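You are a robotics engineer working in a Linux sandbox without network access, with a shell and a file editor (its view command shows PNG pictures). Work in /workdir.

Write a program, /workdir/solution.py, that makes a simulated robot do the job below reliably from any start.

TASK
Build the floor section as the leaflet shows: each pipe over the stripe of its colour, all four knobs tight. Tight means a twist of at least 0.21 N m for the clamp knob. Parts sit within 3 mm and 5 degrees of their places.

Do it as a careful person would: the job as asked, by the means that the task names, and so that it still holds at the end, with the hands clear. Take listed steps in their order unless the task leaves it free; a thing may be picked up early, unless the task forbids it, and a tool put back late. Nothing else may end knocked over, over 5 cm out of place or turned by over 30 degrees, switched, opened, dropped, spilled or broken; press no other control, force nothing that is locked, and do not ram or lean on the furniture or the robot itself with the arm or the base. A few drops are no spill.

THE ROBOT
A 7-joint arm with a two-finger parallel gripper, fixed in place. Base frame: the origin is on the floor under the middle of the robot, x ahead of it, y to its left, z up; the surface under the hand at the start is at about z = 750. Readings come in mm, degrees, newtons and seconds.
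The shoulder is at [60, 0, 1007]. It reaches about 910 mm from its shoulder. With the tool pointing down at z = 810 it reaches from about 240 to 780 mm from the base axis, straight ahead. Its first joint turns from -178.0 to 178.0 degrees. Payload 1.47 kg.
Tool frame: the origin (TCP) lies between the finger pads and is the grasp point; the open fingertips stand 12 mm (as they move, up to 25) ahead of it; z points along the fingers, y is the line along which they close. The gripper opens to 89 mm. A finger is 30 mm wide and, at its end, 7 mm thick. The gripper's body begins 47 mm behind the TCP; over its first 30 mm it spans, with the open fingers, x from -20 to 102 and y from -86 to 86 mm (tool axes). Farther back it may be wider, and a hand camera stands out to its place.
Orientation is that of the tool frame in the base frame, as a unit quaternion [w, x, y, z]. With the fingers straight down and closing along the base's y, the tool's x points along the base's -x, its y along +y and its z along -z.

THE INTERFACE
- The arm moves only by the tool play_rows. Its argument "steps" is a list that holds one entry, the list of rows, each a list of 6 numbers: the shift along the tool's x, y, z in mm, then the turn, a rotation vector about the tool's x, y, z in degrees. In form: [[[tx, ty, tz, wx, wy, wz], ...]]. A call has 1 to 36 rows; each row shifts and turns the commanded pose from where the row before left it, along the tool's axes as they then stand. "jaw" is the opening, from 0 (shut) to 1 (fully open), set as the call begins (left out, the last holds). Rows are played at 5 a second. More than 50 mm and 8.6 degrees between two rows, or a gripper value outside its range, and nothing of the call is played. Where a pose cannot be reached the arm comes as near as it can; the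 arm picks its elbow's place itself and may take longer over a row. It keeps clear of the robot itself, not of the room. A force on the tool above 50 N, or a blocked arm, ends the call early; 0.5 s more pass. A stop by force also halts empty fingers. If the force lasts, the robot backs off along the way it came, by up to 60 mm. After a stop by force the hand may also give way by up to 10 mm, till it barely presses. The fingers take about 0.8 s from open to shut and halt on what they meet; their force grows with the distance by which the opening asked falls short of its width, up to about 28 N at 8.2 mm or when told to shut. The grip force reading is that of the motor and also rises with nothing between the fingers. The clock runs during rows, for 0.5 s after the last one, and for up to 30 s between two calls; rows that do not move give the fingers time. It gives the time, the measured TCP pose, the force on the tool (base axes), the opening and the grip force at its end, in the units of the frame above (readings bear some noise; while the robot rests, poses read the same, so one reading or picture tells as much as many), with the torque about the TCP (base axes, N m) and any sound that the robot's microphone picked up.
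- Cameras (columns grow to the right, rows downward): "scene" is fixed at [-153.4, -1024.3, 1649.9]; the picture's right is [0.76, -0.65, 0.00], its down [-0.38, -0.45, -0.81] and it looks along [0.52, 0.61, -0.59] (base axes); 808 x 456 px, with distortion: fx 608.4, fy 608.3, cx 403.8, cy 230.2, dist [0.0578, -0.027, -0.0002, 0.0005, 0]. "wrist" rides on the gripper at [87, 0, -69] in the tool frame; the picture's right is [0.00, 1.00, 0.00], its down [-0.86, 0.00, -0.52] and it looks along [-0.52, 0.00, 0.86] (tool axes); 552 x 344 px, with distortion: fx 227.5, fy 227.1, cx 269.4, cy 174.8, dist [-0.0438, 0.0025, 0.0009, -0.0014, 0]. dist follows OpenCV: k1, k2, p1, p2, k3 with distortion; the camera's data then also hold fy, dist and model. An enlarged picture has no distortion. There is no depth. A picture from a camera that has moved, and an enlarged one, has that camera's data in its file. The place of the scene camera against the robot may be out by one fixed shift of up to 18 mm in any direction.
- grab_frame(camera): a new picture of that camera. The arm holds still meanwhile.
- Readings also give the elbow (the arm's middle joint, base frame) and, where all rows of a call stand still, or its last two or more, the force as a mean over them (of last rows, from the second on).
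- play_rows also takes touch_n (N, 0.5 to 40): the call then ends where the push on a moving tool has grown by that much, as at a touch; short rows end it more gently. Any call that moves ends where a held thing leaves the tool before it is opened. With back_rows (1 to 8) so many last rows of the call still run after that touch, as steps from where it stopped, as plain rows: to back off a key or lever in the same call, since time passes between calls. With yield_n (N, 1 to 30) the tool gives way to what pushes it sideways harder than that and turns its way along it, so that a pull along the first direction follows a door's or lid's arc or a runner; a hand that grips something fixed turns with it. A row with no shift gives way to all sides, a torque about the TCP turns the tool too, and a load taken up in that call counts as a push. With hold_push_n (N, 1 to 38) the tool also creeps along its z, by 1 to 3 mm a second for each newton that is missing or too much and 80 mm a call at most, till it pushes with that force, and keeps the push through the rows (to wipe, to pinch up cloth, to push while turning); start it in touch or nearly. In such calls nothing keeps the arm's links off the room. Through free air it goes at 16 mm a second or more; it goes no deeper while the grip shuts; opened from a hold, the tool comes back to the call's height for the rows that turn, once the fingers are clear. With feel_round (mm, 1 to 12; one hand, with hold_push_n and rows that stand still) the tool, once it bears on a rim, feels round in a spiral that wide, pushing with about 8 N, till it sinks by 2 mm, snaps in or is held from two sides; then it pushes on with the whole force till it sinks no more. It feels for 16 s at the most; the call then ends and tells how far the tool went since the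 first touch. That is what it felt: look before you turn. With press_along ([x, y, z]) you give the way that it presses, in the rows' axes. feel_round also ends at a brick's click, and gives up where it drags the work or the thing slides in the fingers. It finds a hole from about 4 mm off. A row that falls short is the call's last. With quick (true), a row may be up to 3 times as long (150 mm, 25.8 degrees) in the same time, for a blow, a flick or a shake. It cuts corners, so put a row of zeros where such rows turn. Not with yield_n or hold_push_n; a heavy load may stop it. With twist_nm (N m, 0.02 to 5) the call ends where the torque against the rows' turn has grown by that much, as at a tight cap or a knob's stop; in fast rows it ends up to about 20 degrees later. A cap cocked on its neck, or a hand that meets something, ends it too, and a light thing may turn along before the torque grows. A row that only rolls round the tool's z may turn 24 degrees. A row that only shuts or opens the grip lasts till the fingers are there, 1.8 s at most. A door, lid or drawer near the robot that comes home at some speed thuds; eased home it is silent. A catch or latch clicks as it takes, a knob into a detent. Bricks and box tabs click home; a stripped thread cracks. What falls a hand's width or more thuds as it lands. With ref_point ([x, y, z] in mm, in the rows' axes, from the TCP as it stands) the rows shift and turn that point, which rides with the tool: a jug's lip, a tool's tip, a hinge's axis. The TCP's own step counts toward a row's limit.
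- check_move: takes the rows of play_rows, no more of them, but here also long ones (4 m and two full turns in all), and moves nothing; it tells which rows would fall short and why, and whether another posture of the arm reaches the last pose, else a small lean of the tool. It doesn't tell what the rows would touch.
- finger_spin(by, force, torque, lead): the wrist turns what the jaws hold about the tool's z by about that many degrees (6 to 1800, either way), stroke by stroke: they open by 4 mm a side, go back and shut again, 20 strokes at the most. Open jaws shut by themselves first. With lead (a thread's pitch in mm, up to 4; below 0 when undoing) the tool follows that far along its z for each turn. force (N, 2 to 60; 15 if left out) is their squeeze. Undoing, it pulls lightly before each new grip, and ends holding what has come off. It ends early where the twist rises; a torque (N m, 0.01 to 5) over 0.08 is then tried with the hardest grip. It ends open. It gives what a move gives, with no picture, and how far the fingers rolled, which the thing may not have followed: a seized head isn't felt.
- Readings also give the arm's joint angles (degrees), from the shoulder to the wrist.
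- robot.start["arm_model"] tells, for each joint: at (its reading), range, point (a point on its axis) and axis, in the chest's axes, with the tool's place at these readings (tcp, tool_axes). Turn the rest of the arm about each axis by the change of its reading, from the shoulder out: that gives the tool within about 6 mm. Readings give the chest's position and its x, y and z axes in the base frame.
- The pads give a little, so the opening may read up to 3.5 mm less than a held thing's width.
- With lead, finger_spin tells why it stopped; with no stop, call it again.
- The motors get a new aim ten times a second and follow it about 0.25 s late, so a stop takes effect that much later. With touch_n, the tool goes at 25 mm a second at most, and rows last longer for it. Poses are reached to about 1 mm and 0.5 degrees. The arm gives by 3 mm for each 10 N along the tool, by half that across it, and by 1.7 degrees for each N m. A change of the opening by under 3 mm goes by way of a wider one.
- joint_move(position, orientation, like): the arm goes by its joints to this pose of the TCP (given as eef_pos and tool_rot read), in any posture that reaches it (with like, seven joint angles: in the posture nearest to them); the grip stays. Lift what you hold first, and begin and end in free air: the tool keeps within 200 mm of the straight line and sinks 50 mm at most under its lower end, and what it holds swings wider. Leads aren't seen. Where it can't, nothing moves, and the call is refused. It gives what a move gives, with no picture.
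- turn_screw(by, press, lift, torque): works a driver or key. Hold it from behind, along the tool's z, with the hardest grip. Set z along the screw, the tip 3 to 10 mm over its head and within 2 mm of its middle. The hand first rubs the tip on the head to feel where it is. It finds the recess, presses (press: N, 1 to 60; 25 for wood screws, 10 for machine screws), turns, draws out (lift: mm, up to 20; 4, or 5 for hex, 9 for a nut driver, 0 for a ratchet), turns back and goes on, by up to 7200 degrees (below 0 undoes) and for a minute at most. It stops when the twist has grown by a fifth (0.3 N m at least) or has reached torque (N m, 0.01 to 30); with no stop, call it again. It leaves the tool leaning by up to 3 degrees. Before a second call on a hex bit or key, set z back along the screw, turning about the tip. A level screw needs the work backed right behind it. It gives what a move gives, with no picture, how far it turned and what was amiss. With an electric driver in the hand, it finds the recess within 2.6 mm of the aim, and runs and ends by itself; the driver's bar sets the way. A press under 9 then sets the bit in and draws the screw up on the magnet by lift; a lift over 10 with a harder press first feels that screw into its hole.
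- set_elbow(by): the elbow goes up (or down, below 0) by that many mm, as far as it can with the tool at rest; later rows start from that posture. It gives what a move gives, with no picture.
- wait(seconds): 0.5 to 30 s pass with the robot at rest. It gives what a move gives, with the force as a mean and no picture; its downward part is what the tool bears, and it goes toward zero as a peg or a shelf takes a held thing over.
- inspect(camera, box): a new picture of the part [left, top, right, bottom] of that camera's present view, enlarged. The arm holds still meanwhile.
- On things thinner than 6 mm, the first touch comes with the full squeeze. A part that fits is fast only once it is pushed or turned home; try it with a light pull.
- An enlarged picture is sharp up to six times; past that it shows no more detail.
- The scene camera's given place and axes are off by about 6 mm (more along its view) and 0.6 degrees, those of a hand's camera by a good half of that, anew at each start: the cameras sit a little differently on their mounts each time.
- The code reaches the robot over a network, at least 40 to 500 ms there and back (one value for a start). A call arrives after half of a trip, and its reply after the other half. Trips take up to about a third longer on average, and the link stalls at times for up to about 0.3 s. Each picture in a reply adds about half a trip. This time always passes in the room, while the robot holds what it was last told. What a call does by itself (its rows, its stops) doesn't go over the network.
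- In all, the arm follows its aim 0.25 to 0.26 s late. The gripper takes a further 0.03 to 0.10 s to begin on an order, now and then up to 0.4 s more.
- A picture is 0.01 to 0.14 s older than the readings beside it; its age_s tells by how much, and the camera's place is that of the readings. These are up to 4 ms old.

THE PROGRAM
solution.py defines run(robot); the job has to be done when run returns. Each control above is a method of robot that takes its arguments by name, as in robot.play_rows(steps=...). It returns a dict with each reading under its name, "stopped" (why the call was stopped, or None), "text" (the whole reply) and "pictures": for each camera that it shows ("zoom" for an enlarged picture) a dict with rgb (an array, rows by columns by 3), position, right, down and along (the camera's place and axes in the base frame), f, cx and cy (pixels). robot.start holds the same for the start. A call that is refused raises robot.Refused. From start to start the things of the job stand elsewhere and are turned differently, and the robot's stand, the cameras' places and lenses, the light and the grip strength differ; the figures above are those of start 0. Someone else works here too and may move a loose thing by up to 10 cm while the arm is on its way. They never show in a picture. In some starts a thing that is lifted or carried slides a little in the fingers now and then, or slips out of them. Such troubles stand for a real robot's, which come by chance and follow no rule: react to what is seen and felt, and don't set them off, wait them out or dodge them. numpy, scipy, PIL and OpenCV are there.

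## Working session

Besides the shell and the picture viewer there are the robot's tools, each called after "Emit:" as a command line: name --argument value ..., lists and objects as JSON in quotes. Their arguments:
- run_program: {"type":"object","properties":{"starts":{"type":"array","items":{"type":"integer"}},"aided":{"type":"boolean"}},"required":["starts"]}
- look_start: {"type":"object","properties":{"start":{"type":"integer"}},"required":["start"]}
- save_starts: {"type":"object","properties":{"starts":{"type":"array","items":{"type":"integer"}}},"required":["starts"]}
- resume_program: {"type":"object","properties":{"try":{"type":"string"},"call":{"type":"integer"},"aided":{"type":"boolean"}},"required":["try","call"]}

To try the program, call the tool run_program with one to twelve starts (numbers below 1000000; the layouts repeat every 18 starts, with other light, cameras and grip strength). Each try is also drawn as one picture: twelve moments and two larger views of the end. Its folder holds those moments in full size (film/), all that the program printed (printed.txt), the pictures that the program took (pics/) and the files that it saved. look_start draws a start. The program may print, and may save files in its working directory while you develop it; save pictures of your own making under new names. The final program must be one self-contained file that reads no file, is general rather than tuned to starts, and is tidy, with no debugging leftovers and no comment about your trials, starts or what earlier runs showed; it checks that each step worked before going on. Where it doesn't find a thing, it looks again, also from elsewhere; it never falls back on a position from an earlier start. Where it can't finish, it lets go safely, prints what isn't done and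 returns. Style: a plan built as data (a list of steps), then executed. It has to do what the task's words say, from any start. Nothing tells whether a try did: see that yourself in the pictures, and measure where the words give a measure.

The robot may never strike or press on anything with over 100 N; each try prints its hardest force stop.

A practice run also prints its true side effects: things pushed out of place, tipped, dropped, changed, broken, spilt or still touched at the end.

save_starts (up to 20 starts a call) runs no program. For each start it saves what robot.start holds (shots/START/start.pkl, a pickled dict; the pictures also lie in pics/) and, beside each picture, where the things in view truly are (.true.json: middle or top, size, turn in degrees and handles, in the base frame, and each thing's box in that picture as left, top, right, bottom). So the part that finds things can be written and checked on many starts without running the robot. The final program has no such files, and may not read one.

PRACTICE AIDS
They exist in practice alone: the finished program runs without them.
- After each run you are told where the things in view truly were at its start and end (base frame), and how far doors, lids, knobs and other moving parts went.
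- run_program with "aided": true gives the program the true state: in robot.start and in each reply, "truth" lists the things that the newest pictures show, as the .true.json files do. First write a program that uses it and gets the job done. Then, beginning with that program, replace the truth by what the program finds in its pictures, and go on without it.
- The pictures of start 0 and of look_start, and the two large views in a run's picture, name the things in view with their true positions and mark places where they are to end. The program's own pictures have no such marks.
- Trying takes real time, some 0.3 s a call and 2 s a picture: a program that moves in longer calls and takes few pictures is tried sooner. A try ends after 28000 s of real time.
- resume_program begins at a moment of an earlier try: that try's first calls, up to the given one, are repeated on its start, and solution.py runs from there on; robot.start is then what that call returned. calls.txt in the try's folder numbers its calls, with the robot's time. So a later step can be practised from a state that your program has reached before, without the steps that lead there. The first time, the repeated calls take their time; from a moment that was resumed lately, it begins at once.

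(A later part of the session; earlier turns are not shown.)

```bash
cd /workdir; ls; wc -l src/*; cat exp/build.sh; cat exp/d1.py; cat exp/short.py; ls runs | tail -15
```

```text
__pycache__
data
exp
pics
runs
shots
solution.py
src
src_v017
src_v019
src_v021
src_v021b
src_v023
src_v024
start0
   167 src/00_head.py
   175 src/10_arm.py
   278 src/20_vision.py
   215 src/30_parts.py
   131 src/33_colour.py
   370 src/35_find.py
   469 src/40_scene.py
   286 src/50_rig.py
   439 src/60_build.py
  2530 total
cd /workdir; cat src/*.py "$@" > solution.py; python3 -m py_compile solution.py

_SEED='d'; _SKIP=0; ATTEMPTS=10
_CHANCE=lambda step: {DOWEL:0.2,JOIST:0.25,GUARD:0.3,BATTEN:0.25,KNOB:0.25}.get(step.kind,0.25)
_pr=print
def print(*a):
    _pr(*a) if 'SKIPPED' in str(a[0]) or __import__('sys').exc_info()[0] not in (None,Trouble) or 'Not done' in str(a[0]) else _spy.say('PRINT '+' '.join(map(str,a)))

_plan2=leaflet_plan
def leaflet_plan(): return _plan2()[3:5]+_plan2()[-1:]
023_start32
023_start34
023_start35
024_start36
024_start37
024_start38
024_start39
024_start41
024_start43
024_start44
024_start46
024_start47
024_start49
024_start51
024_start53
```

```bash
cd /workdir; cat src/60_build.py
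```

```text
# ----------------------------------------------------------------------------- building

ATTEMPTS = 16      # for each step
PITCH = 1.25       # of the studs' thread
TIGHT = 0.32       # N m, with a margin over what the task asks
PECKS = [(0, 0), (1.1, 0), (-1.1, 0), (0, 1.1), (0, -1.1), (2.2, 0), (-2.2, 0)]  # along and across the pads
SLIDES = [(0, 0), (3, 0), (6, 0), (0, 4), (0, -4), (3, 4), (3, -4), (0, 9), (0, -9), (0, 16), (0, -16)]  # of a part in the fingers: down, round


def squared(pose, kind):
    """The pose of a part in the tool after the pads have centred it and turned it parallel to themselves."""
    rotation = pose[:3, :3]
    if not (kind.round and abs(rotation[1, 2]) < 0.3):
        across = rotation[:, np.abs(rotation[1]).argmax()]
        rotation = turn(np.degrees(np.cross(across * np.sign(across[1]), [0, 1, 0]))) @ rotation
    return frame(pose[:3, 3] * [1, 0, 1], rotation)


class Builder:
    """Carries out a plan. Each action of a step is a method, which raises Trouble where it goes wrong."""

    def __init__(self, robot):
        self.rig = Rig(robot)
        self.arm, self.scene, self.planner = self.rig.arm, self.rig.scene, self.rig.planner
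        self.surveyor = Surveyor(self.rig)
        self.failures = (Trouble, robot.Refused, ValueError, ArithmeticError, LookupError, cv2.error)
        self.passed = set()  # the steps done that seat no part
        self.origin = None   # the pose that the held part was taken from

    def undone(self, plan):
        return [step for step in plan if step not in self.scene.built and step not in self.passed]

    def execute(self, plan):
        """Works at the first step that is not done, for as long as there is one and it has attempts left."""
        attempts = collections.Counter()
        while self.undone(plan) and attempts[step := self.undone(plan)[0]] < ATTEMPTS:
            attempts[step] += 1
            try:
                getattr(self, step.action)(step)
            except self.failures as trouble:
                print(f"{step.action} {step.name}: {trouble}")
                self.recover(step)
            if step not in self.undone(plan):
                print(f"{step.action} {step.name}: done")

    # ---- choosing a part

    def fit(self, step):
        """Seats a part for the step, or else makes one move that must come before that."""
        scene, kind = self.scene, step.kind
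        if not scene.of_kind(kind):
            self.surveyor.hunt(kind)
        parts = sorted(scene.of_kind(kind), key=lambda part: apart(part.pose, scene.base))
        if not parts:
            raise Trouble("no such part is to be seen")
        for part in parts:
            if scene.in_place(step, part.pose, PLAY):
                scene.loose.remove(part)
                return self.check_seat(step)
            if scene.in_notches(step, part.pose):
                return self.push_home(step, part)
        if self.make_room(step):
            return None
        near = Box(scene.base, (-170, -115, -30), (170, 115, 200))
        parts = [part for part in parts if near.distance(part.pose[:3, 3]) < 0] or parts
        seats, moves = [scene.base @ step.seat @ turn_by for turn_by in kind.turns()], []
        for part in parts:
            moves += filter(None, [self.planner.best_move(part, seats, kind.drop, kind is KNOB)])
            if moves and moves[-1].cost < 4:
                break
        if moves:
            return self.seat(step, min(moves, key=lambda move: move.cost))
        move = self.planner.freeing(parts)
        return self.move_aside(move) if move else self.drag(parts[0])

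    def make_room(self, step):
        """Moves aside a part that would be hemmed in once this step is done. True if there was one."""
        scene, planner = self.scene, self.planner
        coming = step.kind.box(scene.base @ step.seat)
        for part in scene.loose:
            if (part.kind is not step.kind and coming.distance(part.box().corners).min() < 200
                    and not planner.can_grip(part, scene.section() + [coming], 6) and planner.can_grip(part, scene.section(), 6)):
                move = planner.way_round(part)
                if move:
                    self.move_aside(move)
                    return True
        return False

    def doubt(self, part, reason):
        """Gives up what is known of the part, looks for it anew and ends the attempt."""
        self.scene.loose.remove(part)
        self.scene.refuted.append(part)
        self.surveyor.search(part.pose[:3, 3])
        raise Trouble(reason)

    def move_aside(self, move):
        self.check_bare(move.part, move.target)
        self.take(move)
        self.set_down(move.target)

    def drag(self, part):
        """Draws a part that is hemmed in over its support, with the shut fingers pressing lightly on its top."""
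        rig, arm = self.rig, self.arm
        pose, shift = self.planner.dragging(part) or self.doubt(part, "the hand can't get at the part")
        rig.travel(pose, 0)
        if not 2 < rig.lower(shifted(pose, -10 * UP), 35, 3) < 20:
            self.doubt(part, "the part's top is not felt where it is seen")
        pressed = frame([*arm.aim[:2, 3], arm.pose[2, 3] - 2.5], arm.aim[:3, :3])
        arm.play([pressed] * 3)
        self.note(f"pressed {arm.force}")
        arm.play(between(pressed, shifted(pressed, shift), 5), touch_n=14)
        self.note(f"dragged {arm.force} {arm.stopped}")
        self.scene.loose.remove(part)
        self.surveyor.search(part.pose[:3, 3] + shift / 2)

    def check_bare(self, part, spot):
        half = np.divide(part.kind.size, 2) + 10
        patch = apply(spot, shell(-half, half, 4)) * [1, 1, 0] + UP * self.scene.floor
        view = self.rig.look(patch, 1.3 * viewing_distance(part.kind))
        if view:
            boxes, colours = self.scene.boxes(), view.colour(patch) - view.brightness() - self.scene.table_colour
            seen, shaded = np.isfinite(colours[:, 0]) & ~hidden(view.eye, patch, boxes), clearance(patch, boxes, 40) < 40
            if seen.any() and np.mean((table_like(colours) | shaded)[seen]) > 0.97:
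                return
        self.scene.taken.append(part.kind.box(spot))
        raise Trouble("the spot chosen for a new grip is not bare")

    # ---- taking and letting go

    def aim_at(self, move):
        """The tool's pose for the grip, after a fresh look at the part; None if it isn't seen there."""
        part, pose = move.part, move.grip.on(move.part.pose)
        view = self.rig.look(part.box(8).corners, viewing_distance(part.kind), yaw_of(pose))
        if view is None:
            return pose
        fit = Finder([view], self.scene, part).refit(part)
        self.debug = fit
        if fit.count < 12:
            return pose
        if fit.support < 0.5:
            return None
        if part.kind.round and abs(part.pose[2, 2]) > 0.9:
            fit.pose[:3, :3] = part.pose[:3, :3]
        part.pose = fit.pose
        return move.grip.on(part.pose)

    def take(self, move):
        rig, arm, scene = self.rig, self.arm, self.scene
        part, grip, kind = move.part, move.grip, move.part.kind
        pose = self.aim_at(move)
        if pose is None:
            self.doubt(part, "the part is not where it was seen before")
        rig.travel(pose, grip.opening)
        short = rig.lower(pose, max(kind.depth + 20, scene.floor + 95 - pose[2, 3]))
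        if short > 3:
            scene.missed.append(pose)
            self.doubt(part, f"the hand touched something {short:.0f} mm above the grip")
        arm.grip(0)
        if abs(arm.opening - grip.width) > 3.5:
            scene.missed.append(pose)
            closed_at = arm.opening
            arm.grip(grip.opening)
            self.doubt(part, f"the fingers closed to {closed_at:.0f} mm, not to {grip.width:.0f}")
        scene.loose.remove(part)
        self.origin = part.pose
        rig.hold(Part(kind, squared(inverse(arm.pose) @ part.pose, kind)))
        rig.rise()

    def check_hold(self, beside=np.zeros((0, 3))):
        """Sees how the part sits in the fingers now. Gives the view, which also shows the points `beside`."""
        rig, held, kind = self.rig, self.rig.held, self.rig.held.kind
        points = apply(self.arm.pose, np.clip(held.box(8).corners, [-45, -60, -60], [105, 60, 60]))
        view = rig.shoot(np.vstack([points, beside]), bare=False)
        fingers = [Box(view.tool, np.subtract(low, 1), np.add(high, 1)) for low, high in finger_blocks(self.arm.opening)]
        pose, axes = view.tool @ held.pose, view.tool[:3, :3]
        pads = apply(view.tool, [0, 0, tip_length(self.arm.opening) - kind.depth / 2])
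        look = kind.look if len(kind.look.edges(view, pose)[0]) else kind.all_round
        fits = [settle([view], look.anywhere(), shifted(nudged(pose, np.eye(6)[4] * angle, axes, pads), -UP * sag),
                       [0.1, 0.2, 3, 0, 2, 0], 1.5, axes, fingers, pads) for sag, angle in SLIDES]
        fit = max(fits, key=lambda fit: fit.support + 0.12 * (fit is fits[0]))
        self.debug = (fits[0], fit, fit is not fits[0])
        if fit.support < 0.45:
            raise Trouble("the part is not to be made out in the fingers")
        rig.hold(Part(kind, inverse(view.tool) @ fit.pose))
        return view

    def let_go(self):
        self.arm.grip(min(self.arm.opening + 1 + RELEASE, FULL_OPENING))
        self.rig.hold(None)
        self.rig.rise()

    def set_down(self, spot):
        """Puts the held part down at the spot. Unless it stands upright there, it is looked at anew."""
        rig, held = self.rig, self.rig.held
        goal = spot @ inverse(held.pose)
        rig.travel(goal)
        short = rig.lower(shifted(goal, -3 * UP), 40, 2)
        placed = frame([*(self.arm.pose @ held.pose)[:2, 3], spot[2, 3]], spot[:3, :3])
        self.scene.loose.append(Part(held.kind, placed, spot[2, 2] > 0.995 and short < 8))
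        self.let_go()
        self.surveyor.confirm()

    def recover(self, step=None):
        """Gets the hand free and clear after a failed attempt, and looks for a part that it has lost."""
        rig, arm, lately = self.rig, self.arm, self.arm.lately
        for remedy in (self.put_back, self.put_down_here):
            try:
                if rig.held:
                    arm.play([arm.aim] * 3)
                if rig.held and arm.opening < 3:
                    self.find_lost(step, lately @ rig.held.pose)
                elif rig.held:
                    remedy()
                return rig.rise()
            except self.failures as trouble:
                print(f"while getting clear: {trouble}")
                lately = arm.lately
        return None

    def put_back(self):
        self.scene.missed.append(self.origin @ inverse(self.rig.held.pose))
        self.set_down(self.origin)

    def put_down_here(self):
        held = self.rig.held
        below = self.arm.aim[2, 3] - apply(self.arm.aim, np.vstack([self.planner.load, HAND_CORNERS]))[:, 2].min()
        self.rig.press(self.scene.floor + below, 2)
        self.scene.loose.append(Part(held.kind, self.arm.pose @ held.pose, False))
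        self.let_go()
        self.surveyor.confirm()

    def find_lost(self, step, pose):
        """Looks for the part that left the fingers at about that pose: in its seat, under the pose, where it was taken."""
        kind = self.rig.held.kind
        self.rig.hold(None)
        lost = self.scene.missing(kind)
        if step and step.kind is kind and kind is not KNOB and apart(pose, self.scene.base @ step.seat) < 15:
            return self.check_seat(step)
        for place in (pose[:3, 3] * [1, 1, 0], self.origin[:3, 3]):
            if self.scene.missing(kind) >= lost:
                self.surveyor.search(place)
        return None

    # ---- seating

    def seat(self, step, move):
        variant = inverse(self.scene.base) @ move.target
        self.take(move)
        short = self.insert(step, variant)
        if step.kind is not KNOB:
            self.let_go()
            if short > 3 and step.kind in (DOWEL, JOIST, BATTEN):
                self.press_home(step)
            self.check_seat(step)
        elif self.screw_down():
            self.scene.built[step] = Part(KNOB, step.seat)
        else:
            self.surveyor.search((self.scene.base @ step.seat)[:3, 3], 220)
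            raise Trouble("the knob does not take on its thread")

    def insert(self, step, variant):
        """Brings the held part over its seat and down into it. Tells how far short of the bottom it stays."""
        rig, arm, scene, kind = self.rig, self.arm, self.scene, step.kind
        for _ in range(3):
            rig.travel(scene.base @ variant @ inverse(rig.held.pose))
            if not self.surveyor.track_base():
                continue
            seat, target = scene.base @ step.seat, scene.base @ variant
            view = self.check_hold()
            if kind is DOWEL:
                hover = shifted(target @ inverse(rig.held.pose), UP * (kind.entry + 20))
                rig.free_move(between(arm.aim, hover, 25) + [hover] * 2)
                view = self.check_hold(apply(seat, ring(12, 0)))
                hole = locate([view], HOLE, seat, [3, 3, 0, 0, 0, 0], [0.5] * 6, screens=[kind.box(view.tool @ rig.held.pose)])
                self.debug = (hole, seat)
                if hole.support > 0.6 and hole.count > 12:
                    target = shifted(target, hole.pose[:3, 3] - seat[:3, 3])
            if self.peck(target @ inverse(rig.held.pose), kind):
                if kind in (*PIPES, GUARD):
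                    self.centre(target)
                return (arm.pose @ rig.held.pose - target)[2, 3]
        raise Trouble("it does not go in")

    def peck(self, goal, kind):
        """Presses the held part down at the goal and, where it is blocked, a little to each side. True once it is in."""
        rig, arm = self.rig, self.arm
        hover, axes = shifted(goal, UP * (kind.entry + 4)), turn([0, 0, yaw_of(goal)])
        end = goal[2, 3] + (3 if kind is KNOB else -2)
        if kind is GUARD:  # it is let go just above its seat, where the fingertips can't drag the pipes
            end = goal[2, 3] + self.scene.base[2, 3] + 64 - apply(goal, hand_points(arm.opening)[0])[:, 2].min()
        if rig.lower(hover, 12) > 2:
            return False
        for offset in PECKS:
            spot = shifted(hover, axes @ [*offset, 0])
            if any(offset):
                rig.free_move(between(arm.aim, frame([*arm.aim[:2, 3], hover[2, 3]], arm.aim[:3, :3]), 5))
            arm.home_in(spot)
            rig.press(end, 7)
            if kind is not KNOB and end + 3.5 < arm.pose[2, 3] < goal[2, 3] + kind.entry - 1:
                rig.press(end, 9)
            gap = arm.pose[2, 3] - max(end, goal[2, 3])
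            self.note(f"peck {offset} gap {gap:.1f} end {end - goal[2, 3]:.1f}")
            if gap < 10 and self.catch_thread() if kind is KNOB else gap <= max(kind.drop + 4, 6):
                return True
        return False

    def catch_thread(self):
        """Gives the held knob a first turn under a light push. True if it then withstands a light pull."""
        arm = self.arm
        resting = frame([*arm.aim[:2, 3], arm.pose[2, 3]], arm.aim[:3, :3])
        rolled = [shifted(resting @ turned([0, 0, angle]), -2 * UP) for angle in (0, 0, 20, 40, 60, 60)]
        arm.play(rolled + [shifted(rolled[-1], 5 * UP)] * 4)
        caught = arm.force[2] < -2.2
        self.note(f"pull {arm.force[2]:.1f} rose {arm.pose[2, 3] - resting[2, 3]:.1f}")
        arm.play([shifted(rolled[-1], UP * (1 if caught else 7))])
        return caught

    def centre(self, target):
        """Eases off, and slides the held pipe or guard along its seat by what the hand has strayed."""
        arm, along = self.arm, target[:3, 0]
        for rise in (max(arm.pose[2, 3] - arm.aim[2, 3], 0) + 0.5, 0, 0):
            miss = (target - arm.pose @ self.rig.held.pose)[:3, 3] @ along
            self.note(f"centre {miss:.1f}")
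            if abs(miss) < 0.6:
                return
            arm.play([shifted(arm.aim, UP * rise), shifted(arm.aim, UP * rise + along * np.clip(miss, -3, 3))])

    def press_home(self, step):
        """Presses on the part with the shut fingers, since it was let go above its seat."""
        seat, boxes = self.scene.base @ step.seat, self.scene.boxes()
        top = seat @ frame([0, 0, step.kind.size[2] / 2 + tip_length(0)])
        pose = min((top @ frame(rotation=pointing(yaw)) for yaw in range(0, 360, 90)), key=lambda pose: self.planner.strain(pose, 0, boxes))
        self.rig.travel(pose, 0)
        proud = self.rig.lower(shifted(pose, -4 * UP), 30, 10) - 4
        self.note(f"proud {proud:.1f}")
        if proud > 2.5:
            self.scene.loose.append(Part(step.kind, shifted(seat, UP * max(proud, 3.5))))
            raise Trouble(f"the part stands {proud:.0f} mm proud")

    def push_home(self, step, part):
        """Pushes a pipe along its notches into its place, with the shut fingers against the end that sticks out."""
        rig, scene = self.rig, self.scene
        shift = apply(inverse(scene.base @ step.seat), part.pose[:3, 3])[0]
        side = math.copysign(1, shift)
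        tips = step.seat[:3, 3] + [side * (step.kind.size[0] / 2 + 15), 0, -6]
        ends, run_up = [frame(tips + UP * tip_length(0), pointing(yaw)) for yaw in (0, 180)], frame([shift + side * 8, 0, 0])
        costs = [self.planner.strain(scene.base @ run_up @ end, 0, scene.boxes()) for end in ends]
        if math.isinf(min(costs)):
            self.doubt(part, "the hand can't get at the pipe's end")
        end = ends[np.argmin(costs)]
        rig.travel(scene.base @ run_up @ end, 0)
        if not self.surveyor.track_base() or rig.lower(scene.base @ run_up @ end, 60) > 3:
            raise Trouble("the way to the pipe's end is not clear")
        self.arm.home_in(scene.base @ run_up @ end)
        self.arm.play(between(self.arm.aim, self.arm.aim @ inverse(self.arm.pose) @ scene.base @ end, 1.5), touch_n=8)
        rig.free_move([shifted(self.arm.aim, scene.base[:3, 0] * side * 5)])
        scene.loose.remove(part)
        self.check_seat(step)

    def note(self, text):
        pass

    def check_seat(self, step):
        """Looks at the part in the step's seat. If it is out of place it counts as loose again."""
        scene, kind = self.scene, step.kind
        part = Part(kind, scene.base @ step.seat)
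        scene.loose.append(part)
        for heading in yaw_of(self.arm.aim) + np.array([0, 90, -90]):
            view = self.rig.look(part.box(8).corners, viewing_distance(kind), heading)
            self.surveyor.track_base()
            fit = scene.seat_fit(step, [view] if view else [], part)
            if fit.support >= 0.6:
                break
        if fit.support < 0.6:
            self.doubt(part, "the part is not to be seen in its place")
        part.pose = fit.pose
        if not scene.in_place(step, fit.pose, PLAY * (2 if kind in (DOWEL, JOIST, BATTEN, KNOB) else 1)):
            raise Trouble(f"the part sits {apart(fit.pose, scene.base @ step.seat):.1f} mm from its place")
        scene.loose.remove(part)
        scene.built[step] = Part(kind, step.seat if kind.round else inverse(scene.base) @ fit.pose)

    # ---- the knobs and the last look

    def screw_down(self):
        """Spins the knob under the hand till it is tight. True if the twist rose to the torque."""
        self.rig.hold(None)
        for _ in range(5):
            self.arm.spin(by=1440, lead=PITCH, torque=TIGHT)
            tight = "torque asked for" in self.arm.text
            if tight:
                break
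        self.rig.rise()
        return tight

    def tighten(self, step):
        """Tries a knob again, now that the whole section has settled under all four."""
        rig, scene = self.rig, self.scene
        fitted = next(other for other in scene.built if other.name == step.name)
        knob = scene.built.pop(fitted)
        try:
            part = Part(KNOB, scene.base @ knob.pose)
            move = self.planner.best_move(part, [part.pose], straight=True)
            pose = move and self.aim_at(move)
        finally:
            scene.built[fitted] = knob
        if pose is None:
            self.surveyor.track_base()
            raise Trouble("the knob is not to be seen or reached")
        rig.travel(pose, move.grip.opening)
        if rig.lower(pose, 20) > 3:
            scene.missed.append(pose)
            raise Trouble("the hand touched something above the knob")
        self.arm.home_in(pose)
        self.arm.grip(0)
        if not self.screw_down():
            raise Trouble("the twist does not rise")
        self.passed.add(step)

    def inspect(self, step):
        """Looks the whole section over. What is out of its seat becomes a step to do again."""
        seated = len(self.scene.built)
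        self.surveyor.search(self.scene.base[:3, 3] + 60 * UP)
        if len(self.scene.built) == seated:
            self.passed.add(step)


def run(robot):
    builder, plan = Builder(robot), leaflet_plan()
    try:
        builder.surveyor.begin()
        builder.execute(plan)
        builder.recover()
        builder.arm.move(shifted(builder.arm.aim, 40 * UP))
    except builder.failures as trouble:
        print(trouble)
    undone = ", ".join(f"{step.action} {step.name}" for step in builder.undone(plan))
    print(f"Not done: {undone}" if undone else "The floor section is built.")
```

```bash
cd /workdir; cat src/00_head.py src/10_arm.py
```

```text
"""Builds the floor section: dowels, joists, pipes, guards, battens and clamp knobs.

The hand camera is calibrated on the stripes of the base, the table is surveyed, and a plan
(a list of steps, one for each part) is built and carried out. Lengths are mm, angles degrees.
"""
import collections
import copy
import functools
import itertools
import math
from dataclasses import dataclass, field

import cv2
import numpy as np
from scipy.ndimage import gaussian_filter
from scipy.optimize import least_squares
from scipy.spatial import ConvexHull
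from scipy.spatial.transform import Rotation

UP = np.array([0.0, 0.0, 1.0])


class Trouble(Exception):
    """An attempt went wrong; the message says what was seen or felt."""


# ----------------------------------------------------------------------------- geometry

def frame(position=(0, 0, 0), rotation=np.eye(3)):
    result = np.eye(4)
    result[:3, :3], result[:3, 3] = rotation, position
    return result


def turn(vector):
    """The rotation matrix of a rotation vector in degrees."""
    return cv2.Rodrigues(np.radians(np.asarray(vector, float)))[0]


def turns(vectors):
    """The same for an array of vectors."""
    return Rotation.from_rotvec(vectors.reshape(-1, 3), degrees=True).as_matrix().reshape(vectors.shape + (3,))


def turn_of(rotation):
    return Rotation.from_matrix(rotation).as_rotvec(degrees=True)


def level(position, yaw=0.0):
    return frame(position, turn([0, 0, yaw]))


def pointing(heading, tilt=0.0):
    """Tool axes: fingers down, camera toward `heading`, leaning by `tilt` toward the camera."""
    return turn([0, 0, heading]) @ np.diag([1.0, -1.0, -1.0]) @ turn([0, tilt, 0])


def shifted(pose, vector):
    return frame(pose[:3, 3] + vector, pose[:3, :3])


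def apply(pose, points):
    return np.asarray(points, float) @ pose[:3, :3].T + pose[:3, 3]


def inverse(pose):
    return frame(-pose[:3, 3] @ pose[:3, :3], pose[:3, :3].T)


def yaw_of(pose):
    return math.degrees(math.atan2(pose[1, 0], pose[0, 0]))


def wrap(angle, period=360.0):
    return (angle + period / 2) % period - period / 2


def length(vector):
    return float(np.linalg.norm(vector))


def unit(vectors):
    return vectors / np.maximum(np.linalg.norm(vectors, axis=-1, keepdims=True), 1e-9)


def apart(a, b):
    """The horizontal distance between two poses."""
    return length(a[:2, 3] - b[:2, 3])


def corners(low, high):
    return np.array(list(itertools.product(*zip(low, high))), float)


def ring(radius, z, middle=(0, 0), count=24):
    """A closed anticlockwise circle."""
    angle = np.linspace(0, 2 * math.pi, count + 1)
    return np.c_[middle[0] + radius * np.cos(angle), middle[1] + radius * np.sin(angle), 0 * angle + z]


def rectangle(x0, x1, y0, y1, z):
    """A closed anticlockwise rectangle."""
    return np.array([[x0, y0, z], [x1, y0, z], [x1, y1, z], [x0, y1, z], [x0, y0, z]], float)


def shell(low, high, spacing):
    """Points all over the faces of a block."""
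    lines = [np.linspace(a, b, math.ceil((b - a) / spacing) + 1) for a, b in zip(low, high)]
    grid = np.stack(np.meshgrid(*lines), axis=-1).reshape(-1, 3)
    return grid[((grid == low) | (grid == high)).any(axis=1)]


class Box:
    """A solid block, from `low` to `high` in the axes of `pose`."""

    def __init__(self, pose, low, high):
        self.pose = pose @ frame(np.add(low, high) / 2)
        self.half = np.subtract(high, low) / 2
        self.corners = apply(pose, corners(low, high))
        self.low, self.high = self.bounds = np.array([self.corners.min(axis=0), self.corners.max(axis=0)])
        self.back = inverse(self.pose)

    def distance(self, points):
        """Signed distances of points from the surface."""
        out = np.abs(apply(self.back, points)) - self.half
        return np.linalg.norm(np.maximum(out, 0), axis=-1) + np.minimum(out.max(axis=-1), 0)

    def entry(self, eye, rays, margin=0.0):
        """After how many of its lengths each ray from the eye enters the box; infinite where it misses."""
        start, half = apply(self.back, eye), np.maximum(self.half + margin, 0)
        one, two = ((side * half - start) / (rays @ self.pose[:3, :3] + 1e-9) for side in (-1, 1))
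        enter, leave = np.minimum(one, two).max(axis=-1), np.maximum(one, two).min(axis=-1)
        return np.where((enter < leave) & (leave > 0), enter, np.inf)


class Rod(Box):
    """The same, rounded about its x."""

    def distance(self, points):
        local = apply(self.back, points)
        return np.maximum(np.abs(local[..., 0]) - self.half[0], np.linalg.norm(local[..., 1:], axis=-1) - self.half[1])


def among(boxes, points, margin=0.0):
    """The boxes that reach into the space round the points."""
    if not len(boxes) or not len(points):
        return []
    bounds = np.array([box.bounds for box in boxes])
    near = (bounds[:, 0] < points.max(axis=0) + margin) & (bounds[:, 1] > points.min(axis=0) - margin)
    return list(itertools.compress(boxes, near.all(axis=1)))


def hidden(eye, points, boxes):
    """Which of the points the boxes hide from the eye."""
    result, short = np.zeros(len(points), bool), 1 - 1.5 / np.linalg.norm(points - eye, axis=-1)
    for box in among(boxes, np.vstack([points, eye])):
        result |= box.entry(eye, points - eye) < short
    return result


def clearance(points, boxes, most=25.0):
    """How far each point is from the nearest of the boxes, up to `most`."""
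    least = np.full(len(points), float(most))
    for box in among(boxes, points, most):
        near = ((points > box.low - most) & (points < box.high + most)).all(axis=1)
        least[near] = np.minimum(least[near], box.distance(points[near]))
    return least

# ----------------------------------------------------------------------------- the arm

FULL_OPENING = 89.0
CAMERA = np.array([87.0, 0.0, -69.0])  # its nominal place in the tool's axes


def tip_length(opening):
    """How far the fingertips stand ahead of the TCP; the fingers swing on 55 mm links."""
    sine = 0.645 - (FULL_OPENING - opening) / 110
    return 12 + 55 * (math.sqrt(1 - sine * sine) - 0.764)


def finger_blocks(opening):
    """The fingers and their links as blocks (low corner, high corner) in tool axes, the tips first."""
    gap, tip = opening / 2, tip_length(opening)
    finger = [(10, 7, 4, 0), (15, 7, 42, 3.5), (10, 13.5, 42, 12), (17, 19, 75, 39), (8, 33, 62, 48), (8, 42, 100, 60)]
    return [((-x, min(s * gap, s * (gap + y)), tip - top), (x, max(s * gap, s * (gap + y)), tip - foot))
            for x, y, top, foot in finger for s in (-1, 1)]


BODY_BLOCKS = [((-21, -51, -80), (21, 51, -47)), ((-38, -51, -150), (38, 51, -77)), ((-57, -19, -120), (-30, 19, -77)),
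               ((72, -19, -105), (108, 19, -58)), ((30, -9, -140), (80, 9, -85)), ((-46, -46, -300), (46, 46, -150))]
HAND_CORNERS = np.vstack([corners(*block) for block in finger_blocks(40)[:4] + BODY_BLOCKS])


@functools.cache
def hand_points(opening):
    """Points on the fingertips, and points on the rest of the hand."""
    fingers = finger_blocks(opening)
    return (np.vstack([shell(*block, 4) for block in fingers[:6]]),
            np.vstack([shell(*block, 10) for block in fingers[6:] + BODY_BLOCKS[:-1]] + [shell(*BODY_BLOCKS[-1], 20)]))


class Chain:
    """The kinematics of the arm, with the elbow kept up."""

    def __init__(self, start):
        model = start["arm_model"]
        chest = frame(start["chest position"], np.transpose(start["chest axes"]))
        self.zero, self.limits = np.array(model["at"]), np.array(model["range"]) + [3, -3]
        self.points = apply(chest, model["point"])
        self.axes = unit(np.array(model["axis"]) @ chest[:3, :3].T)
        self.tool = chest @ frame(model["tcp"], Rotation.from_matrix(np.transpose(model["tool_axes"])).as_matrix())
        self.shoulder = self.points[0]

    def forward(self, joints):
        """The tool's pose, and a point and the axis of each joint."""
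        moved, points, axes = np.eye(4), np.zeros((7, 3)), np.zeros((7, 3))
        for i in range(7):
            points[i], axes[i] = apply(moved, self.points[i]), moved[:3, :3] @ self.axes[i]
            rotation = turn(axes[i] * (joints[i] - self.zero[i]))
            moved = frame(points[i] - rotation @ points[i], rotation) @ moved
        return moved @ self.tool, points, axes

    def bearing(self, point):
        return math.degrees(math.atan2(point[1] - self.shoulder[1], point[0] - self.shoulder[0]))

    def radius(self, point):
        return length(point[:2] - self.shoulder[:2])

    def polar(self, pose):
        """Radius, bearing, height, heading against the bearing, and the two angles of lean."""
        bearing = self.bearing(pose[:3, 3])
        local = turn([0, 0, -bearing]) @ pose[:3, :3]
        lean = unit(np.cross(local[:, 2], UP)) * math.degrees(math.acos(min(1, -local[2, 2])))
        return np.r_[self.radius(pose[:3, 3]), bearing, pose[2, 3], yaw_of(turn(-lean) @ local), lean[:2]]

    def from_polar(self, polar):
        radius, bearing, z, heading, *lean = polar
        return level([*self.shoulder[:2], z], bearing) @ frame([radius, 0, 0], turn([*lean, 0]) @ pointing(heading))

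    def solve(self, pose, seed=None):
        """Joint angles that reach the pose with some room to spare, or None."""
        wrist = apply(pose, [0, 0, -247])
        if length(wrist - self.shoulder) > 730:
            return None
        if seed is None:
            bearing = self.bearing(wrist)
            seed = [bearing, 5, 0, 100, 0, 70, -self.polar(pose)[3]]
        joints = np.array(seed, float)
        for _ in range(30):
            now, points, axes = self.forward(joints)
            error = np.r_[(pose[:3, 3] - now[:3, 3]) / 5, turn_of(pose[:3, :3] @ now[:3, :3].T), -0.05 * joints[2]]
            if np.abs(error[:6]).max() < 0.1:
                return joints if length(points[4] - self.shoulder) < 642 and joints[5] > 12 else None
            slope = np.vstack([np.radians(np.cross(axes, now[:3, 3] - points).T) / 5, axes.T, 0.05 * np.eye(7)[2]])
            step = np.linalg.solve(slope.T @ slope + 1e-3 * np.eye(7), slope.T @ error)
            joints = np.clip(joints + step * min(1, 25 / np.abs(step).max()), *self.limits.T)
        return None


def between(start, goal, stride, swing=8.0):
    """Poses on the straight way to the goal, at most `stride` mm and `swing` degrees apart."""
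    shift, rotation = goal[:3, 3] - start[:3, 3], turn_of(goal[:3, :3] @ start[:3, :3].T)
    count = max(1, math.ceil(length(shift) / stride), math.ceil(length(rotation) / swing))
    return [frame(start[:3, 3] + shift * i / count, turn(rotation * i / count) @ start[:3, :3])
            for i in range(1, count + 1)]


def nearest_on(path, pose):
    """The pose on a path of rows that lies nearest to the given one."""
    poses = [point for a, b in zip(path, path[1:]) for point in [a, *between(a, b, 0.1)]]
    return min(poses, key=lambda point: length(point[:3, 3] - pose[:3, 3]))


class Arm:
    """Plays rows between absolute poses, and keeps the latest readings."""

    def __init__(self, robot):
        self.robot, self.chain = robot, Chain(robot.start)
        self.read(robot.start)
        self.aim = self.pose  # the commanded pose, from which rows count
        self.aim_known = True
        self.lately = self.pose  # where the tool was a moment before its last move ended

    def read(self, reply):
        w, x, y, z = reply["tool_rot"]
        self.pose = frame(reply["eef_pos"], Rotation.from_quat([x, y, z, w]).as_matrix())
        self.joints, self.opening = np.array(reply["joint angles"]), reply["opening"]
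        self.force = np.array(reply.get("mean force", reply["force"]))
        self.stopped, self.text = reply["stopped"], reply["text"]

    @staticmethod
    def rows(path):
        steps = [inverse(a) @ b for a, b in zip(path, path[1:])]
        return [[round(float(value), 4) for value in np.r_[step[:3, 3], turn_of(step[:3, :3])]] for step in steps]

    def play(self, poses, opening=None, **options):
        """Plays the poses as rows. True if nothing stopped them."""
        if opening is not None:
            options["jaw"] = opening / FULL_OPENING
        for first in range(0, len(poses), 36):
            path = [self.aim, *poses[first:first + 36]]
            self.read(self.robot.play_rows(steps=[self.rows(path)], **options))
            self.lately = path[max(0, int(np.argmin([apart(pose, self.pose) for pose in path])) - 2)]
            if "row's line" in self.text:
                self.aim = nearest_on(path, self.pose)
            elif self.stopped or "hold_push_n" in options:
                self.aim, self.aim_known = self.pose, False
            else:
                self.aim = path[-1]
            if self.stopped:
                return False
        return True

    def move(self, goal, stride=45.0, **options):
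        return self.play(between(self.aim, goal, stride), **options)

    def home_in(self, goal):
        """Nudges the aim till the tool is where it should be, to a few tenths of a mm."""
        for _ in range(3):
            miss = inverse(self.pose) @ goal
            if length((goal - self.pose)[:2, 3]) < 0.4 and length(turn_of(miss[:3, :3])) < 0.3:
                return
            self.move(self.aim @ miss, 4)

    def grip(self, opening):
        self.play([self.aim], opening)

    def spin(self, **options):
        self.read(self.robot.finger_spin(**options))
        self.aim, self.aim_known = self.pose, False

    def jump(self, goal):
        """Goes by the joints, into the posture with the elbow up; the aim is then known again."""
        joints = self.chain.solve(goal)
        if joints is None:
            return
        x, y, z, w = Rotation.from_matrix(goal[:3, :3]).as_quat()
        try:
            self.read(self.robot.joint_move(position=goal[:3, 3].tolist(), orientation=[w, x, y, z], like=joints.tolist()))
        except self.robot.Refused:
            return
        self.aim, self.aim_known = (self.pose, False) if self.stopped else (goal, True)
```

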